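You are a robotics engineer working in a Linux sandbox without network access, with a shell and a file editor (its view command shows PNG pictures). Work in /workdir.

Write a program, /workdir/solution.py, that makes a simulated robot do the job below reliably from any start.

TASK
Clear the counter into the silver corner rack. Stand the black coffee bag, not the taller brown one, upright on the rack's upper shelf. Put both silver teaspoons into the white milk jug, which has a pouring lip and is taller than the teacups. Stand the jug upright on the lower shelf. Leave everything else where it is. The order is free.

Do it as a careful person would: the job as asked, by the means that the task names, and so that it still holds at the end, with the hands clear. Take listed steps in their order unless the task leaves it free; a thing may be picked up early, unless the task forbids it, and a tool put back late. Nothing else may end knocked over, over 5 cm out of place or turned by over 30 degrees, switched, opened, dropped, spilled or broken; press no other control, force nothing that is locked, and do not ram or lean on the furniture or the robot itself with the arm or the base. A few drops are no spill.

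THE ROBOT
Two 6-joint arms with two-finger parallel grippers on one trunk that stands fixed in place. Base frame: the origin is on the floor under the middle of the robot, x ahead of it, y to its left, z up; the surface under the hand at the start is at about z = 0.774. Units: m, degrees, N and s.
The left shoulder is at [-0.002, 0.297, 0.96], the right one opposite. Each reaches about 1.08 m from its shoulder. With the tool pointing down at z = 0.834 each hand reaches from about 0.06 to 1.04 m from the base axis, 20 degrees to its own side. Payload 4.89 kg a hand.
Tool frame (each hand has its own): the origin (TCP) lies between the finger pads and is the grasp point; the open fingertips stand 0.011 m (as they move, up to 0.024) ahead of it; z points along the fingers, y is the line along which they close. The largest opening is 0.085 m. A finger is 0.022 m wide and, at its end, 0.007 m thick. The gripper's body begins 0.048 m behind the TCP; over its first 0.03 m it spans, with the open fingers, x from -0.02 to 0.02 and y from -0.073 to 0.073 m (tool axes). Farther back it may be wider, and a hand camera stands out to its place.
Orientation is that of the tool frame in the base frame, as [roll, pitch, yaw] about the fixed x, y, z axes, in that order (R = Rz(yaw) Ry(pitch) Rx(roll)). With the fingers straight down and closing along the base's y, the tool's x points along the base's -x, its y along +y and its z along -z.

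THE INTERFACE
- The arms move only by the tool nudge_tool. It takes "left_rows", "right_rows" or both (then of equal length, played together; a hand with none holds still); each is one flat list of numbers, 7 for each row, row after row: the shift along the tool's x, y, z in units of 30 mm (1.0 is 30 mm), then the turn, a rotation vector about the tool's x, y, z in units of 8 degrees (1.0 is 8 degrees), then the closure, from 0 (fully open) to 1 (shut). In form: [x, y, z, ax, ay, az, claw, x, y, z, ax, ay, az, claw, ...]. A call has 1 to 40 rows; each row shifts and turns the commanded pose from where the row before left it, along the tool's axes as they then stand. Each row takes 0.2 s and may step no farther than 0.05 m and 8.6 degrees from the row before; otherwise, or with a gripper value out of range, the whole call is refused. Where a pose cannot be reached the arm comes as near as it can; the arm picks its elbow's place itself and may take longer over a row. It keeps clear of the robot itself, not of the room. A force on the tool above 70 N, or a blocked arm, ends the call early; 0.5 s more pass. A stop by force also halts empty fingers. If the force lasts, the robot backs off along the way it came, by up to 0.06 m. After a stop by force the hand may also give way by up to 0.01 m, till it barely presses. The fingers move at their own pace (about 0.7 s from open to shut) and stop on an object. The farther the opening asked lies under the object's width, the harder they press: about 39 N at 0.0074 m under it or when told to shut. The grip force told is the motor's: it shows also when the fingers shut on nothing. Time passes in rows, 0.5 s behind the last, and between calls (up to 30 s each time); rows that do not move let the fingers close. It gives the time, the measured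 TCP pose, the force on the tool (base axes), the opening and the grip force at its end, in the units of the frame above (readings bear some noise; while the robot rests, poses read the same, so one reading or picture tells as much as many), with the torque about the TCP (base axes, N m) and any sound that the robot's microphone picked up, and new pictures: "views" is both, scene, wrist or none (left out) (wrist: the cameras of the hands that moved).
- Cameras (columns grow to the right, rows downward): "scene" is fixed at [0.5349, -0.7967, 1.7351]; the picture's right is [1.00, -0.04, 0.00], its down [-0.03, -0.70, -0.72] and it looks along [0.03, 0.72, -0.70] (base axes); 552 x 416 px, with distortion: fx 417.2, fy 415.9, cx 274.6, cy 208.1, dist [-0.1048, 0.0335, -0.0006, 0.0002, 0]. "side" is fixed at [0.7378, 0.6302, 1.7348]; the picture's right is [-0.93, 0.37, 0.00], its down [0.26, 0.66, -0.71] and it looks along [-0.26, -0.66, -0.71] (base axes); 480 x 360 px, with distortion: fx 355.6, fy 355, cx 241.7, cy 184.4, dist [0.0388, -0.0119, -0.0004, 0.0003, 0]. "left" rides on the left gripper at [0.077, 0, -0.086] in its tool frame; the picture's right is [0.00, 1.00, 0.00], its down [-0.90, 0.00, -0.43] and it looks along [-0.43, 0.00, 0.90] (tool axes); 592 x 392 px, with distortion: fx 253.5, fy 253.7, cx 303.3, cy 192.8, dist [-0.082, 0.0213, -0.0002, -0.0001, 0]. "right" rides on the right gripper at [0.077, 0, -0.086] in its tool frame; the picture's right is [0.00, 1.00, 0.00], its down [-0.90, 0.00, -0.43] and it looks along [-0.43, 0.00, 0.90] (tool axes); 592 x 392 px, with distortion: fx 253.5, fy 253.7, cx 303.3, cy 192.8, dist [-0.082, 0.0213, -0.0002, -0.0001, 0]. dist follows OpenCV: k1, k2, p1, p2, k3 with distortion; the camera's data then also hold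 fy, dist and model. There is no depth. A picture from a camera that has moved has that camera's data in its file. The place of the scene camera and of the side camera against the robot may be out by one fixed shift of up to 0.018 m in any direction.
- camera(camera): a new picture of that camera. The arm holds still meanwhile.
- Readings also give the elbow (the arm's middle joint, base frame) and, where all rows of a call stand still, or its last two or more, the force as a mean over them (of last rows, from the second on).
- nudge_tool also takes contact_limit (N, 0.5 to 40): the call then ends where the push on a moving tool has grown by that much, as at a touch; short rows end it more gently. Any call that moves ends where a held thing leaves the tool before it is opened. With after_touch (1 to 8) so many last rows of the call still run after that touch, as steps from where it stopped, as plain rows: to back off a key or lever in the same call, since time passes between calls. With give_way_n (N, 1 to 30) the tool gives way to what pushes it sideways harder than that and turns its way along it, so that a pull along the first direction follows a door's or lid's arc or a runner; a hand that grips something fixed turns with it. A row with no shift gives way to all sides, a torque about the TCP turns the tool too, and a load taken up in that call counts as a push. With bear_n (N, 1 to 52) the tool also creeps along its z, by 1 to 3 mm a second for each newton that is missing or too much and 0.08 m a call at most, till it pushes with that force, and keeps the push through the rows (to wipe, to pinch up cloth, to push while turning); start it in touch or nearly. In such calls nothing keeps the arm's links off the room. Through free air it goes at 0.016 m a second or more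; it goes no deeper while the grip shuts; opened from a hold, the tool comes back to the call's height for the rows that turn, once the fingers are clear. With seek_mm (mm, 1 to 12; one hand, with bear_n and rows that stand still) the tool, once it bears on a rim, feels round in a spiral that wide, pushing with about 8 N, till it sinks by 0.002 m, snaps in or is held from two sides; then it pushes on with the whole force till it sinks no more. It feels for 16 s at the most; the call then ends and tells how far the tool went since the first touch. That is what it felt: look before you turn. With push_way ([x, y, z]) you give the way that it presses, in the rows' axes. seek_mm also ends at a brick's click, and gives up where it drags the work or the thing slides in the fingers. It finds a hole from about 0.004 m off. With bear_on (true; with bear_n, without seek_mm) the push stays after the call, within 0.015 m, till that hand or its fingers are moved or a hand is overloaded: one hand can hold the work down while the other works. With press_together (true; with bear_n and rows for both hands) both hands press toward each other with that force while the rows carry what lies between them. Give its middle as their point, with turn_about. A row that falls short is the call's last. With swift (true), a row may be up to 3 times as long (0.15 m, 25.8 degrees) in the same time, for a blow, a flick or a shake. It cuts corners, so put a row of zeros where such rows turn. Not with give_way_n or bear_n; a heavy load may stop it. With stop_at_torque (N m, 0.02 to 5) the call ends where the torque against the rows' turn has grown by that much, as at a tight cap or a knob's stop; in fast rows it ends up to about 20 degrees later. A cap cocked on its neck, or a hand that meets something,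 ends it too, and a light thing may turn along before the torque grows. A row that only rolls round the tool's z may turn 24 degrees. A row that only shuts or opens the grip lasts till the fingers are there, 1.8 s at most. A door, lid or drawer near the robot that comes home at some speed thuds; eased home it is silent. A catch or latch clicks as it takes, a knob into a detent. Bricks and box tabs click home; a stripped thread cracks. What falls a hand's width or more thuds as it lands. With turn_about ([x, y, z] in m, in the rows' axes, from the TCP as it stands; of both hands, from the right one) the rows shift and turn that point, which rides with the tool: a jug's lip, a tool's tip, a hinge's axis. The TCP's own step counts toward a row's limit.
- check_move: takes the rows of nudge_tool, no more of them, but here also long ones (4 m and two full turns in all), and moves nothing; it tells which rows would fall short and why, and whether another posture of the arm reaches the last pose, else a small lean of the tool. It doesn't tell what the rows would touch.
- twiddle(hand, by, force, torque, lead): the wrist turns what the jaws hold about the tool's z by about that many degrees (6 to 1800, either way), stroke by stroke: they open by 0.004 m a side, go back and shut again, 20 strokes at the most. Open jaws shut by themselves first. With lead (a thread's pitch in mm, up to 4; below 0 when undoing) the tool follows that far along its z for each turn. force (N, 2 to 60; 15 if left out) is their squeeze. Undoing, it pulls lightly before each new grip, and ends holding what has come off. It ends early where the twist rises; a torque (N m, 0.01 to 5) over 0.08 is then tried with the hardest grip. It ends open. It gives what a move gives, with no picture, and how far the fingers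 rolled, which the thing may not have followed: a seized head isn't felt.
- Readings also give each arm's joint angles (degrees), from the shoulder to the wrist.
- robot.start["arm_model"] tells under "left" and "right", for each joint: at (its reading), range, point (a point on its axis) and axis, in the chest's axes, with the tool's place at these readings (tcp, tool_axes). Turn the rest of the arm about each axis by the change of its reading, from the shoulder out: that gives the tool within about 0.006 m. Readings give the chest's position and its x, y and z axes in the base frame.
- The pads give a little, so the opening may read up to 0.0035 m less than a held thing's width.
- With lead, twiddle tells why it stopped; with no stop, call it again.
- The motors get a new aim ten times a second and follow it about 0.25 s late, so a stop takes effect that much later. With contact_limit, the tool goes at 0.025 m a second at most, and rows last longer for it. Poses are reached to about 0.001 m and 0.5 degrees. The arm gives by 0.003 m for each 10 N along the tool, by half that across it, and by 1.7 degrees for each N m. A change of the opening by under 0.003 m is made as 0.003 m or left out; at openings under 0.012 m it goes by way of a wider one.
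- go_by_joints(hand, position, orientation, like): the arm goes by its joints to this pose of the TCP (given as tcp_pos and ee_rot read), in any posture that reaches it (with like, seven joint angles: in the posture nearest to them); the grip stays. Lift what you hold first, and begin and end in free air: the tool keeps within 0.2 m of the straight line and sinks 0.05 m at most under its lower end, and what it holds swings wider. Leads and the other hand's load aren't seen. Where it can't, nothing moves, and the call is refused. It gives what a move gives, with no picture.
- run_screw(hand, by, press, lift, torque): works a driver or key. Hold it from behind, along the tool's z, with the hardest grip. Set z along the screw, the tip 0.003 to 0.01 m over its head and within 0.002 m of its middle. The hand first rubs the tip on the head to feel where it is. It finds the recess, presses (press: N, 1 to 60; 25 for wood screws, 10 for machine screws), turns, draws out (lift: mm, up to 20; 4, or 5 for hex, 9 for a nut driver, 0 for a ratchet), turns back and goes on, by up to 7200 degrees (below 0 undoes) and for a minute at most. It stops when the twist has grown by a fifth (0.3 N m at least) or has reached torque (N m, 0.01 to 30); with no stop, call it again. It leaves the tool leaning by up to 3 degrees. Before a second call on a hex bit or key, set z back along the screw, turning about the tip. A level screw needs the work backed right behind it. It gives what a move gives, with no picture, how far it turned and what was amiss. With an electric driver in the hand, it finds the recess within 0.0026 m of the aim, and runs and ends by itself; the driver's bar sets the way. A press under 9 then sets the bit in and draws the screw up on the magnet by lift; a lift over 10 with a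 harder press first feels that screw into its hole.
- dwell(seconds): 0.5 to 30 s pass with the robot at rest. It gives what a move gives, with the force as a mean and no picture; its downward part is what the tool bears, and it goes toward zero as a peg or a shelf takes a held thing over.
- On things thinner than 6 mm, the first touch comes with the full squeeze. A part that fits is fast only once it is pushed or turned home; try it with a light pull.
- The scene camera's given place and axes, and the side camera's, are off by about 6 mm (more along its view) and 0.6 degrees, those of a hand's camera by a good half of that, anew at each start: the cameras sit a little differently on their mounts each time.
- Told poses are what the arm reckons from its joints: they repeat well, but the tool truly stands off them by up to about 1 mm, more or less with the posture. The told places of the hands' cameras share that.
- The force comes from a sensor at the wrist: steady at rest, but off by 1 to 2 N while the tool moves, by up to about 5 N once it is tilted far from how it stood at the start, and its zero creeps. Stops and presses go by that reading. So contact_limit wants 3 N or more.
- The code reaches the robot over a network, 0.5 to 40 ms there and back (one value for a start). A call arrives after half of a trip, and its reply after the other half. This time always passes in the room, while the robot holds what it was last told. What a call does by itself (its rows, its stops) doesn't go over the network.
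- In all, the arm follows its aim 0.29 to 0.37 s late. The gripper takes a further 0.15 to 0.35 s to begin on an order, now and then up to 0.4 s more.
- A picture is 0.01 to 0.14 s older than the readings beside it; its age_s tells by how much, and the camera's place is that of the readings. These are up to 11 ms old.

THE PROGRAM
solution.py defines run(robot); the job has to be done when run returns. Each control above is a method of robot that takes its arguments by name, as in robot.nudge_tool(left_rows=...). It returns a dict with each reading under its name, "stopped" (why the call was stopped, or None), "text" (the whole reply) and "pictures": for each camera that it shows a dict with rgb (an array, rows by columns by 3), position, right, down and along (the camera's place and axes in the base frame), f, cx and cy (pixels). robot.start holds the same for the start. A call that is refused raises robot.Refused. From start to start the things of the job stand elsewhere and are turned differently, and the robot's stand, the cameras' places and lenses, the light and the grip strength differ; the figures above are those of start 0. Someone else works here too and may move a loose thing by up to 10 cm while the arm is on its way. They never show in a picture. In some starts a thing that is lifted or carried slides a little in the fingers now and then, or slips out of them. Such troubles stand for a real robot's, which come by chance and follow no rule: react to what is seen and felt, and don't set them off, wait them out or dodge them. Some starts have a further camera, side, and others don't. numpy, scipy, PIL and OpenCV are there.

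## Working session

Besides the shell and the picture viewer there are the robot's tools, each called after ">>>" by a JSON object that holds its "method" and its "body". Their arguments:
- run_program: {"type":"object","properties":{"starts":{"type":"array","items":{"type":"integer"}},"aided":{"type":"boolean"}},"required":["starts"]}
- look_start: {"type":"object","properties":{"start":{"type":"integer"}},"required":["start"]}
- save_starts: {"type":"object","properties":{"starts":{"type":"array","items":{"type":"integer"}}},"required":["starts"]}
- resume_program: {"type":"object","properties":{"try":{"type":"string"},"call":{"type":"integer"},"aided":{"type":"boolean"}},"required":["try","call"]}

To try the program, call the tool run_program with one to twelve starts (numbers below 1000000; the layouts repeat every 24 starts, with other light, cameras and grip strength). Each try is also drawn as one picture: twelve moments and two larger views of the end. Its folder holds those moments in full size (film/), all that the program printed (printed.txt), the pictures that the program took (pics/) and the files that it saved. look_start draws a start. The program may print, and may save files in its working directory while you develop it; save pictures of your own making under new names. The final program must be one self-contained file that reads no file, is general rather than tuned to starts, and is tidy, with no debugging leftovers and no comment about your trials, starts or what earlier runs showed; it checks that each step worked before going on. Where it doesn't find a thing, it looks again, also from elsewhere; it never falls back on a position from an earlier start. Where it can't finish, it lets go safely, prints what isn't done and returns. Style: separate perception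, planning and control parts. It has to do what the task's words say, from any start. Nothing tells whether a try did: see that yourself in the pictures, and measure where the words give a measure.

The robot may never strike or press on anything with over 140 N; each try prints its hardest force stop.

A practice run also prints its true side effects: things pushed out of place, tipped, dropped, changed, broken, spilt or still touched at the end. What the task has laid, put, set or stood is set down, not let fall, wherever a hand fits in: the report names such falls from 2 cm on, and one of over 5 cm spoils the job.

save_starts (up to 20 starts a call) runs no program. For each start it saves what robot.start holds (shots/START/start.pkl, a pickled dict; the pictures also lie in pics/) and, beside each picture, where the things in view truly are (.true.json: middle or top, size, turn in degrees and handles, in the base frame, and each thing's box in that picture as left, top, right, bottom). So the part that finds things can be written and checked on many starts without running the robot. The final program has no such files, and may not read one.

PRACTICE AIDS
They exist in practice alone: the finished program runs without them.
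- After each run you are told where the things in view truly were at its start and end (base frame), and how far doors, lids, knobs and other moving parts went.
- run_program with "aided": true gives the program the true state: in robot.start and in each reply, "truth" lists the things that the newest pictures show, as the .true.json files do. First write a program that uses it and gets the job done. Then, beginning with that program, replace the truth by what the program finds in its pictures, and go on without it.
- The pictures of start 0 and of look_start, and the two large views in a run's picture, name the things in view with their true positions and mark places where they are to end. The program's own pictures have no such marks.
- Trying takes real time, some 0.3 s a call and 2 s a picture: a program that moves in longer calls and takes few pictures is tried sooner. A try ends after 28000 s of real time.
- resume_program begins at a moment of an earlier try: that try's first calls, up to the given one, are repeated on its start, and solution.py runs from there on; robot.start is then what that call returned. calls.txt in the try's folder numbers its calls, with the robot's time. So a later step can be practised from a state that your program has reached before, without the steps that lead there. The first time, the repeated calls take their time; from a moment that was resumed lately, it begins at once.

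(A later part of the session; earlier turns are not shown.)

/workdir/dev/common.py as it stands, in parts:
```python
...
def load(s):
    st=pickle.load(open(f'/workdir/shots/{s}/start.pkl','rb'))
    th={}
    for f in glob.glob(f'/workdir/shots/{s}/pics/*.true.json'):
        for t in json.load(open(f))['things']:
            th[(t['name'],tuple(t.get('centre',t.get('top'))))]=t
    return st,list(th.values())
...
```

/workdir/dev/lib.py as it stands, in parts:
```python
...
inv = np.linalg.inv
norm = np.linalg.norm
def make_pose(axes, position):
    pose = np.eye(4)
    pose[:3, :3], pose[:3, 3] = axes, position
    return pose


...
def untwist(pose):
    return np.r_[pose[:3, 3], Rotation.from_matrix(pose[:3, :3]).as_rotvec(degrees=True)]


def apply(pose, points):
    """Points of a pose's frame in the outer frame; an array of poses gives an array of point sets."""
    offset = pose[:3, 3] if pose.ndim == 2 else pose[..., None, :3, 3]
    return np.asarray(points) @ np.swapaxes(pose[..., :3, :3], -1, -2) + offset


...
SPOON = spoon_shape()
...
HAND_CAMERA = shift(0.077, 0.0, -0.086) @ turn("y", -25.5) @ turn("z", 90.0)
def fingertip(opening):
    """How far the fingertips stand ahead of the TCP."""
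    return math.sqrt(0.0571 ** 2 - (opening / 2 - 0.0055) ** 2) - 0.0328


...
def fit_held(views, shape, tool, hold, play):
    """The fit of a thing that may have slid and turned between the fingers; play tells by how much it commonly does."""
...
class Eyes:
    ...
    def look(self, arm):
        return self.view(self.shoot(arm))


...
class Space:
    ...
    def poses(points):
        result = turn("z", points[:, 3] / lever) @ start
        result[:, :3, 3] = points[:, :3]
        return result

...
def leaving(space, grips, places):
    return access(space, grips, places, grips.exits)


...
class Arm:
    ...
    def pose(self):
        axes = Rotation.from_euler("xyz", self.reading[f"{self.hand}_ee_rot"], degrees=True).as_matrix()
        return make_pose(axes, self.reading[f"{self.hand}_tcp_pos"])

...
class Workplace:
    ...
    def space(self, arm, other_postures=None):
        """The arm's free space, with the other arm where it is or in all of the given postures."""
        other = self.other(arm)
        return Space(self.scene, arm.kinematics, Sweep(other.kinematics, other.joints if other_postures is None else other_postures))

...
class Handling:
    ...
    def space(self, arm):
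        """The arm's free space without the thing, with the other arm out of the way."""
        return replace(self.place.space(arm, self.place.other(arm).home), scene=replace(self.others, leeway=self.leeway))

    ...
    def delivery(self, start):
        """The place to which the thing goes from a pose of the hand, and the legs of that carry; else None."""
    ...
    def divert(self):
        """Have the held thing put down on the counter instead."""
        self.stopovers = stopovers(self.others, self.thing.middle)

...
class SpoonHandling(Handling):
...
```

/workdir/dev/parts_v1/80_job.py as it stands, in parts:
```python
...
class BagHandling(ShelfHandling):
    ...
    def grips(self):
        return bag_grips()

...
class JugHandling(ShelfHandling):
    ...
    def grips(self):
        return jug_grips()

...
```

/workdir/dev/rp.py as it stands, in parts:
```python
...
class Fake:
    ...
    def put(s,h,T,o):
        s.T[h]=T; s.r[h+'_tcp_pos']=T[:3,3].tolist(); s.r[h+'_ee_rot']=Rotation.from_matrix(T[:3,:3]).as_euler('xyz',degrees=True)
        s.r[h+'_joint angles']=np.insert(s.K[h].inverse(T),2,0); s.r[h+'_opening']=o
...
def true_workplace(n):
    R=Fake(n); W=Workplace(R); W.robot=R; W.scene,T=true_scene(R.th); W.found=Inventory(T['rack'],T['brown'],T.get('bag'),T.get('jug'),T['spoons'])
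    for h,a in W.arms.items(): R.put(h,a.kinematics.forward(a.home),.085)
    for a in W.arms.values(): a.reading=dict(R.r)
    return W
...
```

View /workdir/view/sheet.png

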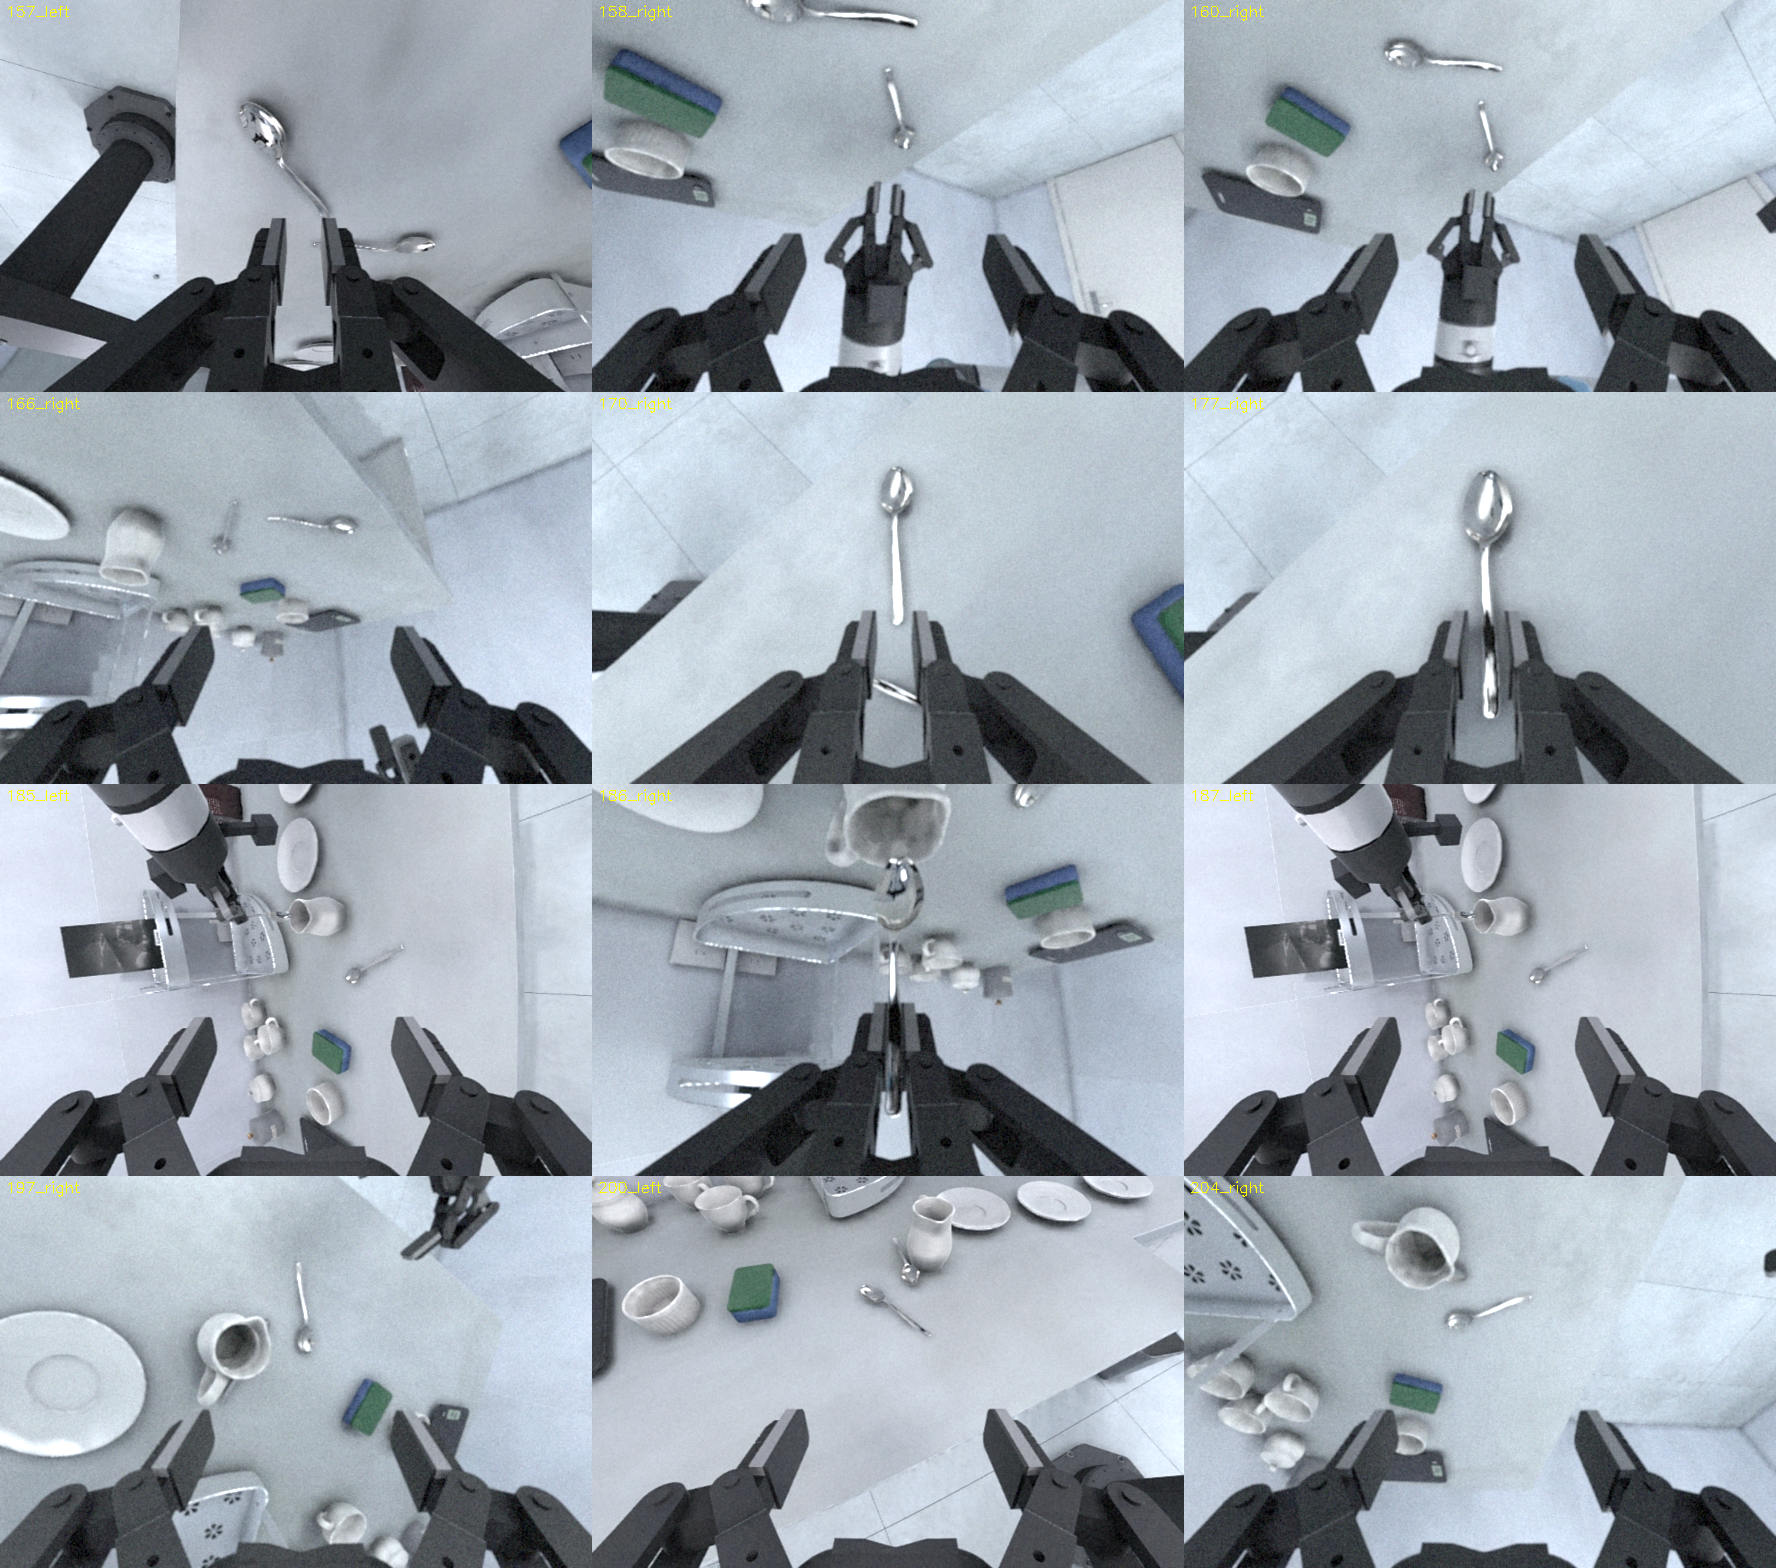

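View /workdir/runs/040_start164/film.png

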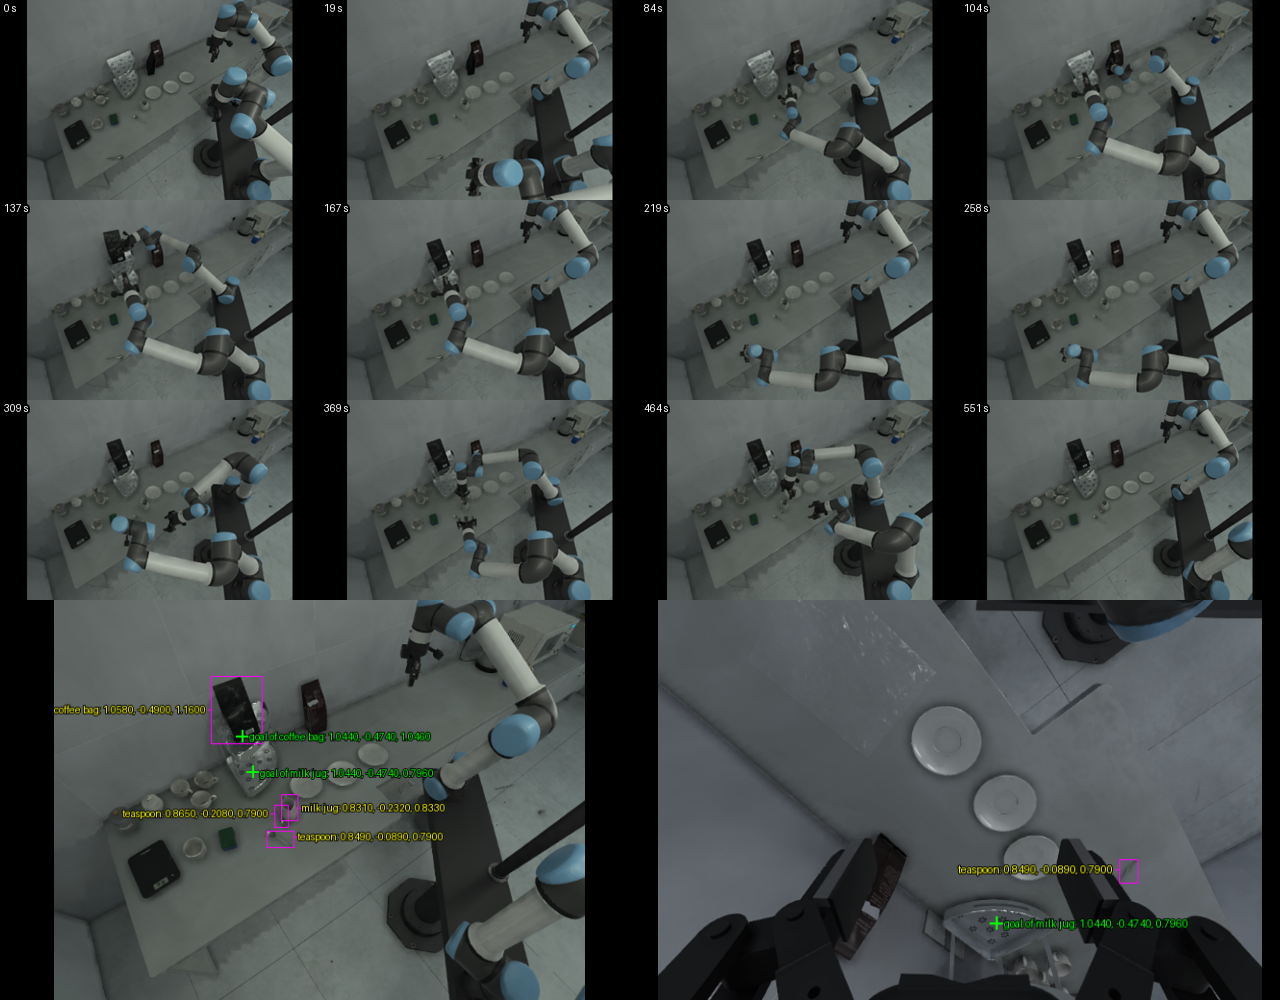

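```bash
cd /workdir/dev; export OMP_NUM_THREADS=1; grep -n "def fit_held" -A32 parts/34_things.py; grep -n "def hand_balls" -B12 -A26 parts/25_robot.py; cat /workdir/runs/040_start164/pics/186_right.json; echo; cat dv.py | head -60
```

```text
59:def fit_held(views, shape, tool, hold, play):
60-    """The fit of a thing that may have slid and turned between the fingers; play tells by how much it commonly does."""
61-    views, play, fits = [view.no_finer_than(0.0005 + 0.006 * shape.middle[2], tool[:3, 3]) for view in views], np.array(play), []
62-    ahead = unit(np.cross(tool[:3, 1], UP))
63-    for sunk, turned in ((1, 1), (10, 2), (10, 14)):
64-        poses = tool @ turn("y", span(turned, 0.3 + turned / 30) * play[4]) @ inv(hold)
65-        slides = lattice(np.arange(-sunk, 1.1, 0.5), span(turned / 2, 1.0)).reshape(-1, 2) @ (UP, ahead) * play[0]
66-        start = inv(tool) @ best_match(views, shape, poses, slides)
67-        fits.append(fit_edges(views, shape, lambda values: tool @ twist(values * play) @ start, 6))
68-    best = max(fits, key=lambda fit: fit.match - 0.02 * math.log1p(norm(untwist(inv(tool) @ fit.pose @ hold) / play) ** 2))
69-    if len(views) == 1:
70-        best.pose = corrected(tool, best.pose @ hold, views[0].eye, (1, 1, 1)) @ inv(hold)
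71-    return best
72-
73-
74-def corrected(pose, seen, eye, free=(1, 1, 0)):
75-    """A pose as set right by a single look, which tells little about the distance from the eye along the free axes."""
76-    ray = unit(pose[:3, 3] - eye) * free
77-    return shift(*ray * ((pose - seen)[:3, 3] @ ray)) @ seen
78-
79-
80-def level_offsets(reach, step):
81-    return lattice(span(reach, step), span(reach, step), [0.0]).reshape(-1, 3)
82-
83-
84-def average(views, images, points):
85-    """The mean of the views' images at points, which tends to 0 where few views see them."""
86-    total = count = 0
87-    batches = np.array_split(points, points.size // 100000 + 1)
88-    for view, image in zip(views, images):
89-        pixels = np.concatenate([np.float32(view.project(batch)) for batch in batches])
90-        clear = sample(view.clear, pixels).reshape(points.shape[:-1] + (1,) * (image.ndim - 2))
91-        total, count = total + clear * sample(image, pixels), count + clear
23-
24-
25-def hand_parts(opening):
26-    """The front of the gripper as convex parts in the tool frame."""
27-    half, tip = opening / 2, fingertip(opening)
28-    finger = [box((-0.011, 0.011), (half, half + 0.007), (tip - 0.038, tip)),
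29-              box((-0.008, 0.008), (half, half + 0.014), (tip - 0.045, tip - 0.008)),
30-              np.vstack([box((-0.018, 0.018), (y - 0.005, y + 0.005), (z - 0.005, z + 0.005)) for y, z in linkage(opening)])]
31-    palm = np.vstack([box((-0.012, 0.012), (-0.02, 0.02), [-0.048]), box((-0.02, 0.02), (-0.04, 0.04), [-0.075])])
32-    return finger + [part * (1, -1, 1) for part in finger] + [palm]
33-
34-
35:def hand_balls(opening):
36-    """The gripper and its camera as balls (x, y, z, radius) in the tool frame; the pads' come first."""
37-    half, tip = opening / 2, fingertip(opening)
38-    palm, pad, knuckle, crank = linkage(opening)
39-    finger = [(x, half + 0.0035, tip - back, 0.004) for x in (-0.0075, 0.0075) for back in (0.0035, 0.013, 0.026)]
40-    finger += [(0.0, half + 0.0075, tip - 0.019, 0.007)]
41-    finger += [(x, y, z, 0.009) for x in (-0.01, 0.01) for y, z in (pad, (palm + pad) / 2, knuckle, (knuckle + crank) / 2, crank)]
42-    finger += [(0.0, 0.008, -0.068, 0.02), (0.0, 0.025, -0.088, 0.022), (-0.047, 0.012, -0.089, 0.013), (-0.047, 0.012, -0.109, 0.013)]
43-    balls = [(x, side * y, z, radius) for x, y, z, radius in finger for side in (1, -1)]
44-    balls += [(*point, 0.012) for point in ring(0.029, -0.108, 8)]
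45-    balls += [(0.0, 0.0, z, 0.042) for z in (-0.13, -0.16, -0.19)]
46-    return np.array(balls + [(0.082, 0.0, -0.097, 0.02), (0.055, 0.0, -0.112, 0.01)])
47-
48-
49-# Which of an arm's balls cover what.
50-PADS, HAND_BODY, CAMERA, WRIST, LINKS = slice(0, 14), slice(38, 55), slice(53, 55), slice(57, 60), slice(63, None)
51-
52-
53-class Kinematics:
54-    """One arm's closed-form kinematics, elbow up and wrist unflipped. The left arm mirrors the right."""
55-
56-    def __init__(self, hand, model, chest):
57-        self.mirror = np.diag([1.0, 1.0 if hand == "right" else -1.0, 1.0, 1.0])
58-        base, shoulder, _, elbow, wrist1, wrist2, wrist3 = np.array(model["point"])
59-        across, outward = np.array(model["axis"])[[1, 5]]
60-        self.base = chest @ shift(*base) @ self.mirror
61-        self.upper = norm(np.cross(elbow - shoulder, across))
{"position": [0.6971, -0.1774, 1.0018], "right": [0.2901, 0.957, 0.002], "down": [0.218, -0.0681, 0.9736], "along": [0.9319, -0.2819, -0.2284], "f": 253.5, "cx": 303.3, "cy": 192.8, "fy": 253.7, "dist": [-0.082, 0.0213, -0.0002, -0.0001, 0], "model": "radial", "age_s": 0.041}
from common import *
from lib import *
def true_pose(t):
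    if 'top' in t: return shift(*t['top'])@shift(z=-SHELF_HEIGHTS['lower' if 'lower' in t['name'] else 'upper'])@turn('z',t['yaw']+90)
    P=shift(*t['centre'])@turn('z',t['yaw'])@shift(z=-t['size'][2]/2)
    return P@shift(-.019) if t['name']=='milk jug' else P
def draw(v,items,k=2,crop=None,pad=20):
    im=bright((v.rgb/v.white*100).clip(0,255).astype(np.uint8),k); allp=[]
    for sh,P,col in items:
        if sh is RACK:
            for part in sh.parts:
                cv2.polylines(im,[cv2.convexHull(np.round((v.project(apply(P,part))+.5)*k-.5).astype(np.int32))],True,col,1)
            allp.append(v.project(apply(P,sh.corners))); continue
        o=outline(v,sh,P,3); px=v.project(apply(P,o.points)); allp.append(px)
        for p in px: cv2.circle(im,tuple(int(a) for a in np.round((p+.5)*k-.5)),1 if k>1.5 else 0,col,-1)
    if crop:
        px=np.vstack(allp).clip(0,v.grey.shape[::-1]); c=(px.min(0)+px.max(0))/2; r=(px.max(0)-px.min(0)).max()/2+pad; s=crop/(2*r*k)
        im=cv2.warpAffine(im,np.array([[s,0,-(c[0]-r)*k*s],[0,s,-(c[1]-r)*k*s]]),(crop,crop),flags=cv2.INTER_LINEAR)
    return im
CLUT=[(-.24,-.16,.08,.021),(-.28,-.35,.08,.021),(-.27,-.57,.08,.021),(-.30,.28,.055,.03),(-.27,.42,.045,.046),(-.25,.6,.11,.025),(0,.3,.1,.062),(.03,.46,.05,.08)]
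def true_scene(th,tall=None):
    rack=true_pose([t for t in th if 'lower' in t['name']][0]); z=rack[2,3]
    T={'rack':Thing(RACK,rack),'brown':Thing(BROWN_BAG,rack@shift(.088,-.435)@turn('z',-90)),'spoons':[]}
    for t in th:
        if t['name']=='coffee bag' and t['size'][2]<.25: T['bag']=Thing(BAG,true_pose(t))
        if t['name']=='milk jug': T['jug']=Thing(FULL_JUG,true_pose(t))
        if t['name']=='teaspoon': T['spoons'].append(Thing(SPOON,true_pose(t)))
    P=lattice(np.arange(.1,1.3,.005),np.arange(-.9,.9,.005),z+np.arange(0,.2,.005)); Q=apply(inv(rack),P); f=np.zeros(P.shape[:3],bool)
    for x,y,r,h in CLUT: f|=(np.hypot(Q[...,0]-x,Q[...,1]-y)<r)&(Q[...,2]<(tall or h))
    bad=(f|(Q[...,0]<-.645)|(Q[...,0]>.14)|(Q[...,1]>.76)|((Q[...,0]<-.46)&(Q[...,1]<-.44)))[:,:,0]; ok=ndimage.distance_transform_edt(~bad)*.005>.09
    return Scene(z,rack@shift(.143),[T[k] for k in('rack','brown','bag','jug') if k in T]+T['spoons'],DistanceField(f,P[0,0,0],.005),P[::3,::3,0][ok[::3,::3]]),T
def log(run): return pickle.load(open(glob.glob(f'/workdir/runs/{run}/log.pkl')[0],'rb'))
BALL=np.vstack([ring(math.cos(a),math.sin(a),8) for a in np.radians([-65,-22,22,65])])*1.08
def mkview(e,mounts,K):
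    h=e['cam']; P,q,o=e['arms'][h]; v=View(e['pic']['rgb'],Lens.of(e['pic']),P@mounts[h]); parts=[apply(P,p) for p in hand_parts(o)]
    oh='left' if h=='right' else 'right'; c,r=K[oh].balls(e['arms'][oh][1],e['arms'][oh][2])
    parts+=[a+b*BALL for a,b in zip(c,r)]
    v.clear=1-cv2.dilate(v.cover(parts),disc(4)).astype(np.float32); v.e=e; v.tag=e['tag']
    return v
RUNS=['005_start0','005_start3','005_start4','008_start1','008_start2','008_start3','008_start5','008_start6','008_start7']
def views_of(run):
    L=log(run); st,th=load(int(run.split('start')[1])%24 if int(run.split('start')[1])>39 else int(run.split('start')[1]))
    K={h:Kinematics(h,st['arm_model'][h],shift(*st['chest position'])) for h in HANDS}
    M={h:find_mount([e['pic'] for e in L if e['cam']==h and e['tag'] in('start','survey')]) for h in HANDS}
    return [mkview(e,M,K) for e in L if e['cam'] in HANDS],th

def err(P,Q):
    d=untwist(inv(P)@Q); return f"[{d[0]*1e3:.0f} {d[1]*1e3:.0f} {d[2]*1e3:.0f} {d[5]:.0f}]"
def heightmap(cl,things,k=1.6):
    f=cl.values<=0; H=(f*np.arange(1,f.shape[2]+1)).max(2)
    im=cv2.applyColorMap((H*9).astype(np.uint8),cv2.COLORMAP_JET)[...,::-1].copy(); im[H==0]=0
    for t in things:
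        for p in t.parts: cv2.polylines(im,[cv2.convexHull(((p[:,1::-1]-cl.origin[1::-1])/cl.step).round().astype(np.int32))],True,(255,255,255))
    return cv2.resize(im[::-1,::-1],None,fx=k,fy=k,interpolation=cv2.INTER_NEAREST)
def log(run):
    L=pickle.load(open(f'/workdir/runs/{run}/log.pkl','rb'))
    for e in L:
        if np.ndim(e['pic']['rgb'])<3: e['pic']['rgb']=cv2.imdecode(e['pic']['rgb'],1)
        if e['tag'].startswith('explore'): e['tag']='survey'
    return L
```

```bash
cd /workdir/dev; export OMP_NUM_THREADS=1; ./build.sh - ; sed -n 1,108p parts/32_cameras.py | grep -n "class Eyes" -A45; cat > t63.py <<'E'
from rp import *
import json
np.set_printoptions(precision=3,suppress=True,linewidth=200)
W=true_workplace(20); D='/workdir/runs/040_start164/pics/'
def pic(n):
    p=json.load(open(D+n+'.json')); p['rgb']=cv2.imread(D+n+'.png')[...,::-1].copy(); A=Rotation.from_matrix(np.array([p['right'],p['down'],p['along']]).T).as_matrix()
    return p,make_pose(A,p['position'])@inv(HAND_CAMERA)
pr,Tr=pic('186_right'); pl,Tl=pic('187_left')
W.robot.put('right',Tr,.0065); W.robot.put('left',Tl,.085)
for a in W.arms.values(): a.reading=dict(W.robot.r); a.asked_opening=a.opening
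V=[]
for h,p in(('right',pr),('left',pl)):
    W.robot.camera=lambda camera:dict(pictures={camera:p}); V.append(W.eyes.look(W.arms[h]))
h=SpoonHandling(W,max(W.found.spoons,key=lambda s:s.pose[1,3])); h.arm=W.arms['right']
print('tool z',Tr[:3,2],'pick',pic('177_right')[1][:3,2])
for c in range(5):
    f=fit_held(V,SPOON,Tr,h.grips.poses[c],h.PLAY); h.choice=c; h.hold=inv(f.pose)@Tr; h.thing.pose=f.pose
    h.divert(); cost=leaving(h.space(h.arm),h.grip,h.stopovers)[:,0]
    print(c,round(f.match,2),round(f.seen,2),untwist(inv(h.grips.poses[c])@h.hold),'tip',apply(h.hold,(0,0,fingertip(.007))),len(cost),np.isfinite(cost).sum(),bool(h.delivery(Tr)))
E
python t63.py
```

```text
tool z [ 0.747 -0.225 -0.625] pick [ 0.054  0.57  -0.82 ]
0 0.12 1.43 [ -0.006   0.     -0.043  -0.208 -64.774  -0.186] tip [-0.048 -0.     0.056] 144 62 True
1 0.23 0.84 [-0.01   0.     0.038 -0.208 68.286  0.254] tip [ 0.002 -0.    -0.016] 144 0 False
2 0.22 0.82 [-0.028  0.     0.006 -0.191 68.299  0.197] tip [-0.023 -0.     0.012] 144 0 False
3 0.2 1.07 [-0.008  0.     0.001 -0.243  9.494  0.142] tip [-0.02  -0.     0.004] 144 79 True
4 0.33 0.61 [-0.031  0.    -0.005 -0.161 69.496  0.077] tip [-0.036 -0.     0.02 ] 144 0 False
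```

```bash
cd /workdir; for r in runs/0{27,28,35,37,38,39,41}_*; do awk -v r=$(basename $r | sed 's/_start/_/') '/== /{s=$3} s=="teaspoon" && / held /{print r,$0}' $r/trace.txt; done | sed 's/  */ /g' > /tmp/held.txt; wc -l /tmp/held.txt; python3 - <<'E'
import re
rows=[]
for l in open('/tmp/held.txt'):
    m=re.match(r'(\S+) \S+ #(\d+) held ([\d.-]+)/([\d.]+) \[(.*?)\](?: true-seen \[(.*?)\])?',l)
    d=[float(x) for x in m[5].split()]; e=[float(x) for x in m[6].split()] if m[6] else [0]*3
    rows.append((m[1],m[2],float(m[3]),float(m[4]),d,e))
import numpy as np
M=np.array([r[2] for r in rows]); print(np.percentile(M,[0,5,10,25,50,75,100]))
for r in rows:
    if abs(r[4][4])>9 or np.linalg.norm(r[4][:3])>10 or r[2]<.3 or r[3]<1 or np.linalg.norm(r[5])>7: print(*r)
E
sed -n 1,58p dev/parts/34_things.py; grep -n "def outline" -A75 dev/parts/30_pictures.py
```

```text
281 /tmp/held.txt

# =============================================================================
# Perception: the things of the job
# =============================================================================

NO_OFFSET = np.zeros((1, 3))
LOOSE = (0.01, 0.01, 0.01, 10.0, 10.0, 10.0)    # how far off a first guess at a fallen thing's pose may be


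@dataclass
class Fit:
    pose: np.ndarray
    match: float    # how well the outline lies on edges, up to 1
    seen: float     # how many whole outlines the views show together


def edge_match(views, shape, pose, offsets=NO_OFFSET):
    """The match and the seen amount of a shape's outline, for each of some small offsets from a pose."""
    match, seen = np.zeros((2, len(offsets)))
    for view in views:
        if view.sees(apply(pose, shape.skin[::3])).any():
            edges = outline(view, shape, pose)
            edges = edges[::len(edges.points) // 100 + 1]
            pixels = view.project(apply(pose, edges.points) + offsets[:, None])
            clear = sample(view.clear, pixels) > 0.99
            match += (clear * (sample(view.edges, pixels) * doubled(edges.normals)).sum(-1)).mean(1)
            seen += clear.mean(1)
    return match / (seen + 0.1), seen


def best_match(views, shape, poses, offsets=NO_OFFSET):
    """The best of some poses, each moved by each of the offsets."""
    matches = np.array([edge_match(views, shape, pose, offsets)[0] for pose in poses])
    i, j = np.unravel_index(matches.argmax(), matches.shape)
    return shift(*offsets[j]) @ poses[i]


def fit_edges(views, shape, pose_of, freedoms, reaches=(4, 3, 2, 2), polarity=0):
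    """Draw an outline onto the pictures' edges; pose_of takes as many values, each of a likely size of 1."""
    values = np.zeros(freedoms)
    views = [view for view in views if view.sees(apply(pose_of(values), shape.skin[::3])).any()]
    for reach in reaches:
        matrix, pull = np.eye(freedoms), -values
        for view in views:
            more = edge_equations(view, pose_of, values, outline(view, shape, pose_of(values)), polarity, reach)
            matrix, pull = matrix + 0.2 * more[0], pull + 0.2 * more[1]
        values = values + np.linalg.solve(matrix, pull)
    match, seen = edge_match(views, shape, pose_of(values))
    return Fit(pose_of(values), match[0], seen[0])


def fit_standing(views, shape, pose, **options):
    def moved(values):
        return shift(*values[:3] * (0.01, 0.01, 0.0005)) @ pose @ turn("z", 10 * values[3])

    return fit_edges(views, shape, moved, 4, **options)


159:def outline(view, shape, pose, spacing=2.5):
160-    """The edges that a shape in this pose would show."""
161-    traces = [trace(view, pose, part, spacing) for part in shape.parts]
162-    points, normals = (np.vstack([t[k] for t in traces]) for k in (0, 1))
163-    beside = view.project(apply(pose, points)) + 0.8 * normals
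164-    keep = np.all([(beside @ lines[:, :2].T + lines[:, 2]).max(1) > 0 for _, _, lines in traces], axis=0)
165-    if len(traces) > 1:
166-        points, normals = points[keep], normals[keep]
167-    if shape.mouth is not None and unit(view.eye - apply(pose, shape.mouth.mean(0))) @ pose[:3, 2] > 0.25:
168-        more = trace(view, pose, shape.mouth, spacing)
169-        points, normals = np.vstack([points, more[0]]), np.vstack([normals, more[1]])
170-    return Outline(points, normals)
171-
172-
173-def nearest_edges(view, pixels, normals, polarity, reach):
174-    """Search along each normal for an edge: its offset in pixels and a weight from 0 to 1.
175-
176-    Polarity is 1 where it is brighter outside, -1 where it is darker and 0 where either may be.
177-    """
178-    offsets = span(reach + 0.5, 0.5)
179-    places = pixels[:, None] + offsets[:, None] * normals[:, None]
180-    rise = (sample(view.slope, places) * normals[:, None]).sum(-1)
181-    polarity = np.reshape(polarity, (-1, 1))
182-    strength = np.abs(rise) * (1 - np.abs(polarity) * (rise * polarity < 0))
183-    before, here, after = strength[:, :-2], strength[:, 1:-1], strength[:, 2:]
184-    peak = (here >= before) & (here > after) & (sample(view.clear, places)[:, 1:-1] > 0.99)
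185-    merit = peak * here ** 2 / (here ** 2 + 0.03 ** 2)
186-    best = (np.arange(len(pixels)), (merit * here ** 0.3 * bell(offsets[1:-1] / reach)).argmax(1))
187-    bend = np.minimum(before[best] - 2 * here[best] + after[best], -1e-6)
188-    return offsets[best[1] + 1] + np.clip(0.25 * (before[best] - after[best]) / bend, -0.25, 0.25), merit[best]
189-
190-
191-def edge_equations(view, pose_of, values, edges, polarity, reach):
192-    """Normal equations that draw an outline, placed by pose_of(values), onto the picture's edges."""
193-    pixels = view.project(apply(pose_of(values), edges.points))
194-    miss, weight = nearest_edges(view, pixels, edges.normals, polarity, reach)
195-    moved = view.project(apply(np.array([pose_of(values + step) for step in 0.01 * np.eye(len(values))]), edges.points))
196-    jacobian = ((moved - pixels) * edges.normals).sum(-1) / 0.01
197-    weight = weight / (1 + (miss / (0.3 * reach)) ** 2)
198-    return (jacobian * weight) @ jacobian.T, (jacobian * weight) @ miss
199-Traceback (most recent call last):
  File "<stdin>", line 5, in <module>
TypeError: 'NoneType' object is not subscriptable
```

```bash
cd /workdir; head -3 /tmp/held.txt; python3 - <<'E'
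import re
rows=[]
for l in open('/tmp/held.txt'):
    m=re.match(r'(\S+) \S+ #(\d+) held ([\d.-]+)/([\d.]+) \[(.*?)\](?: true-seen \[(.*?)\])?',l)
    if not m: print('??',l[:80].strip()); continue
    d=[float(x) for x in m[5].split()]; e=[float(x) for x in m[6].split()] if m[6] else [0]*3
    rows.append((m[1],m[2],float(m[3]),float(m[4]),d,e))
import numpy as np
M=np.array([r[2] for r in rows]); print(len(M),np.percentile(M,[0,5,10,25,50,75,100]))
for r in rows:
    if abs(r[4][4])>9 or np.linalg.norm(r[4][:3])>10 or r[2]<.3 or r[3]<.8 or np.linalg.norm(r[5])>7: print(*r[:4],*[int(x) for x in r[4]],'|',*[int(x) for x in r[5]])
E
```

```text
027_1 271s/586 #35 held 0.48/1.0 [-2. -0. -1. 0. -1. 0.] true-seen [ 0. -0. 1.] yaw 8 tilt 89/88
027_1 332s/658 #44 held 0.42/1.0 [-4. -0. -2. 0. 7. 0.] true-seen [ 1. 0. -0.] yaw -0 tilt 4/7
027_1 386s/730 #53 held 0.51/1.1 [-2. -0. -2. 0. 1. 0.] true-seen [ 1. 0. -1.] yaw -1 tilt 86/85
?? 027_21 282s/516 stop stopped in row 10 (left hand): the held thing left the tool
?? 027_21 282s/516 TROUBLE stopped in row 10 (left hand): the held thing left the t
?? 027_21 395s/642 stop stopped in row 12 (left hand): the held thing left the tool
?? 027_21 395s/642 TROUBLE stopped in row 12 (left hand): the held thing left the t
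?? 028_100 256s/494 stop stopped in row 21 (right hand): the held thing left the to
?? 028_100 256s/494 TROUBLE stopped in row 21 (right hand): the held thing left the
?? 028_100 308s/562 stop stopped in row 15 (left hand): the held thing left the too
?? 028_100 308s/562 TROUBLE stopped in row 15 (left hand): the held thing left the
?? 028_102 223s/428 stop stopped in row 6 (left hand): the held thing left the tool
?? 028_102 223s/428 TROUBLE stopped in row 6 (left hand): the held thing left the t
?? 028_102 278s/479 stop stopped in row 9 (left hand): the held thing left the tool
?? 028_102 278s/479 TROUBLE stopped in row 9 (left hand): the held thing left the t
?? 028_106 199s/420 stop stopped in row 11 (left hand): the held thing left the too
?? 028_106 199s/420 TROUBLE stopped in row 11 (left hand): the held thing left the
?? 028_106 371s/643 stop stopped in row 11 (right hand): the held thing left the to
?? 028_106 371s/643 TROUBLE stopped in row 11 (right hand): the held thing left the
?? 028_106 423s/704 stop stopped in row 12 (right hand): the held thing left the to
?? 028_106 423s/704 TROUBLE stopped in row 12 (right hand): the held thing left the
?? 028_106 475s/759 stop stopped in row 14 (left hand): the held thing left the too
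?? 028_106 475s/759 TROUBLE stopped in row 14 (left hand): the held thing left the
?? 028_108 164s/391 stop stopped in row 12 (left hand): the held thing left the too
?? 028_108 164s/391 TROUBLE stopped in row 12 (left hand): the held thing left the
?? 028_96 171s/404 stop stopped in row 9 (right hand): the held thing left the tool
?? 028_96 171s/404 TROUBLE stopped in row 9 (right hand): the held thing left the t
?? 028_97 284s/528 stop stopped in row 15 (right hand): the held thing left the too
?? 028_97 284s/528 TROUBLE stopped in row 15 (right hand): the held thing left the
?? 028_97 446s/726 stop stopped in row 13 (left hand): the held thing left the tool
?? 028_97 446s/726 TROUBLE stopped in row 13 (left hand): the held thing left the t
?? 035_107 174s/394 stop stopped in row 6 (left hand): the held thing left the tool
?? 035_107 174s/394 TROUBLE stopped in row 6 (left hand): the held thing left the t
?? 035_107 226s/443 stop stopped in row 12 (right hand): the held thing left the to
?? 035_107 226s/443 TROUBLE stopped in row 12 (right hand): the held thing left the
?? 035_107 276s/495 stop stopped in row 12 (left hand): the held thing left the too
?? 035_107 276s/495 TROUBLE stopped in row 12 (left hand): the held thing left the
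?? 035_107 324s/545 stop stopped in row 9 (left hand): the held thing left the tool
?? 035_107 324s/545 TROUBLE stopped in row 9 (left hand): the held thing left the t
?? 035_118 246s/514 stop stopped in row 14 (right hand): the held thing left the to
?? 035_118 246s/514 TROUBLE stopped in row 14 (right hand): the held thing left the
?? 035_118 300s/572 stop stopped in row 15 (right hand): the held thing left the to
?? 035_118 300s/572 TROUBLE stopped in row 15 (right hand): the held thing left the
?? 035_118 352s/627 stop stopped in row 7 (right hand): the held thing left the too
?? 035_118 352s/627 TROUBLE stopped in row 7 (right hand): the held thing left the
?? 035_118 455s/740 stop stopped in row 10 (left hand): the held thing left the too
?? 035_118 455s/740 TROUBLE stopped in row 10 (left hand): the held thing left the
?? 035_121 229s/470 stop stopped in row 6 (right hand): the held thing left the too
?? 035_121 229s/470 TROUBLE stopped in row 6 (right hand): the held thing left the
?? 035_121 279s/524 stop stopped in row 6 (left hand): the held thing left the tool
?? 035_121 279s/524 TROUBLE stopped in row 6 (left hand): the held thing left the t
?? 035_121 358s/611 stop stopped in row 15 (left hand): the held thing left the too
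?? 035_121 358s/611 TROUBLE stopped in row 15 (left hand): the held thing left the
?? 035_121 409s/663 stop stopped in row 7 (left hand): the held thing left the tool
?? 035_121 409s/663 TROUBLE stopped in row 7 (left hand): the held thing left the t
?? 035_121 630s/889 stop stopped in row 10 (left hand): the held thing left the too
?? 035_121 630s/889 TROUBLE stopped in row 10 (left hand): the held thing left the
?? 037_135 100s/180 stop stopped in row 14 (left hand): the held thing left the too
?? 037_135 100s/180 TROUBLE stopped in row 14 (left hand): the held thing left the
?? 037_135 377s/491 stop stopped in row 23 (left hand): the held thing left the too
?? 037_135 377s/491 TROUBLE stopped in row 23 (left hand): the held thing left the
?? 038_125 236s/432 stop stopped in row 10 (left hand): the held thing left the too
?? 038_125 236s/432 TROUBLE stopped in row 10 (left hand): the held thing left the
?? 038_129 193s/286 stop stopped in row 8 (left hand): the held thing left the tool
?? 038_129 193s/286 TROUBLE stopped in row 8 (left hand): the held thing left the t
?? 038_134 160s/252 stop stopped in row 12 (left hand): the held thing left the too
?? 038_134 160s/252 TROUBLE stopped in row 12 (left hand): the held thing left the
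?? 041_145 242s/395 stop stopped in row 9 (left hand): the held thing left the tool
?? 041_145 242s/395 TROUBLE stopped in row 9 (left hand): the held thing left the t
?? 041_145 413s/563 stop stopped in row 40 (left hand): the held thing left the too
?? 041_145 413s/563 TROUBLE stopped in row 40 (left hand): the held thing left the
?? 041_162 200s/392 stop stopped in row 26 (left hand): the held thing left the too
?? 041_162 200s/392 TROUBLE stopped in row 26 (left hand): the held thing left the
?? 041_165 448s/602 stop stopped in row 11 (right hand): the held thing left the to
?? 041_165 448s/602 TROUBLE stopped in row 11 (right hand): the held thing left the
209 [0.09  0.204 0.26  0.33  0.4   0.46  0.6  ]
027_20 35 0.25 1.1 0 0 0 0 1 0 | 0 0 0
027_20 45 0.26 1.3 2 0 1 0 1 0 | -2 -1 1
027_7 36 0.29 0.9 -1 0 -1 0 2 0 | 0 0 0
027_9 39 0.26 1.4 1 0 1 0 3 0 | 0 0 0
028_102 49 0.11 1.0 1 0 2 0 1 0 | 1 1 7
028_102 52 0.14 1.1 4 -1 2 0 3 0 | -3 2 6
028_102 55 0.16 1.1 8 -1 1 0 -4 0 | -2 3 5
028_102 58 0.18 1.5 30 -5 23 0 51 0 | -42 -16 -5
028_102 58 0.26 0.9 5 0 2 0 -3 0 | -1 1 2
028_106 43 0.18 0.6 0 0 1 1 -4 0 | 1 1 1
028_106 43 0.28 0.7 27 0 17 0 7 0 | -34 4 2
028_106 46 0.39 1.3 5 -1 2 0 -11 0 | -1 1 0
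028_106 46 0.27 1.4 -1 0 0 0 -10 1 | 4 0 6
028_106 49 0.44 1.0 4 0 4 1 -12 -1 | 0 -1 1
028_106 49 0.26 1.0 10 2 7 0 -15 0 | -6 1 4
028_106 81 0.16 0.3 15 0 -8 1 60 0 | -26 -15 2
028_106 81 0.18 0.9 0 0 0 0 -5 1 | 5 2 1
028_108 32 0.26 1.4 1 0 1 0 5 0 | 0 3 0
028_112 34 0.28 0.6 6 0 5 0 -7 0 | -2 1 5
035_104 33 0.59 0.7 0 0 0 0 -1 0 | 0 0 1
035_114 33 0.2 1.3 -1 0 -2 0 3 0 | -5 -5 6
035_114 65 0.45 0.6 1 0 2 0 2 0 | 1 0 1
035_117 41 0.54 0.7 2 0 -2 0 -1 0 | -2 0 -2
035_118 72 0.29 1.1 2 0 2 0 -6 0 | -1 -1 -1
037_123 23 0.29 1.0 -4 0 -2 0 4 0 | 2 0 -1
037_123 33 0.29 0.9 -3 0 -3 0 0 0 | 1 0 0
037_130 17 0.25 1.3 0 0 -2 0 -1 0 | 0 0 -1
037_132 31 0.29 1.2 -1 0 0 0 1 0 | 1 0 1
037_132 45 0.26 1.2 0 0 -1 0 0 0 | 1 -1 1
037_135 33 0.22 1.4 -1 0 -1 0 2 0 | 3 -1 -1
037_135 43 0.3 1.3 -11 0 28 0 -15 0 | -4 -23 1
037_135 43 0.2 0.3 7 0 -15 0 -65 0 | 28 24 11
037_135 46 0.11 0.8 -4 0 1 0 1 0 | 2 12 2
037_135 46 0.09 1.6 28 6 28 0 69 0 | -51 22 -7
037_135 53 0.42 1.1 3 1 8 0 -4 0 | -3 12 2
037_135 53 0.37 0.6 -8 1 21 0 -69 0 | -2 39 5
037_135 56 0.42 0.9 6 2 17 0 -35 0 | 3 -7 4
037_135 56 0.26 0.9 3 2 12 0 -33 0 | 9 6 6
037_135 59 0.37 0.9 2 2 12 0 -43 0 | 10 -14 5
037_135 59 0.21 0.8 -5 0 -2 0 -10 0 | 14 -13 9
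037_135 62 0.42 1.3 14 2 16 0 -29 0 | 0 2 4
037_135 62 0.32 1.1 17 2 12 0 -35 0 | 4 -3 4
038_135 26 0.26 1.4 0 0 1 0 0 0 | 0 -1 1
038_135 36 0.26 0.9 0 0 0 0 2 0 | 0 0 0
039_147 31 0.24 1.2 0 0 -2 0 0 0 | 0 -1 -1
039_151 41 0.29 0.9 2 0 -4 0 -2 0 | 2 0 -2
039_156 27 0.29 1.4 0 0 0 0 2 0 | 0 0 0
041_145 65 0.28 0.9 -4 -3 14 0 -17 0 | 13 2 14
041_145 67 0.34 0.9 -4 -3 12 0 -16 0 | 12 1 12
041_158 60 0.29 0.9 -2 0 -1 0 5 0 | 1 0 -2
041_162 41 0.28 1.0 -1 0 -1 0 -1 0 | 3 0 1
041_164 35 0.28 1.2 -1 0 1 0 1 0 | 0 0 1
041_164 45 0.29 1.3 -4 0 -3 0 2 0 | 0 1 0
041_165 57 0.56 0.7 -2 0 -1 0 2 0 | 2 0 0
```

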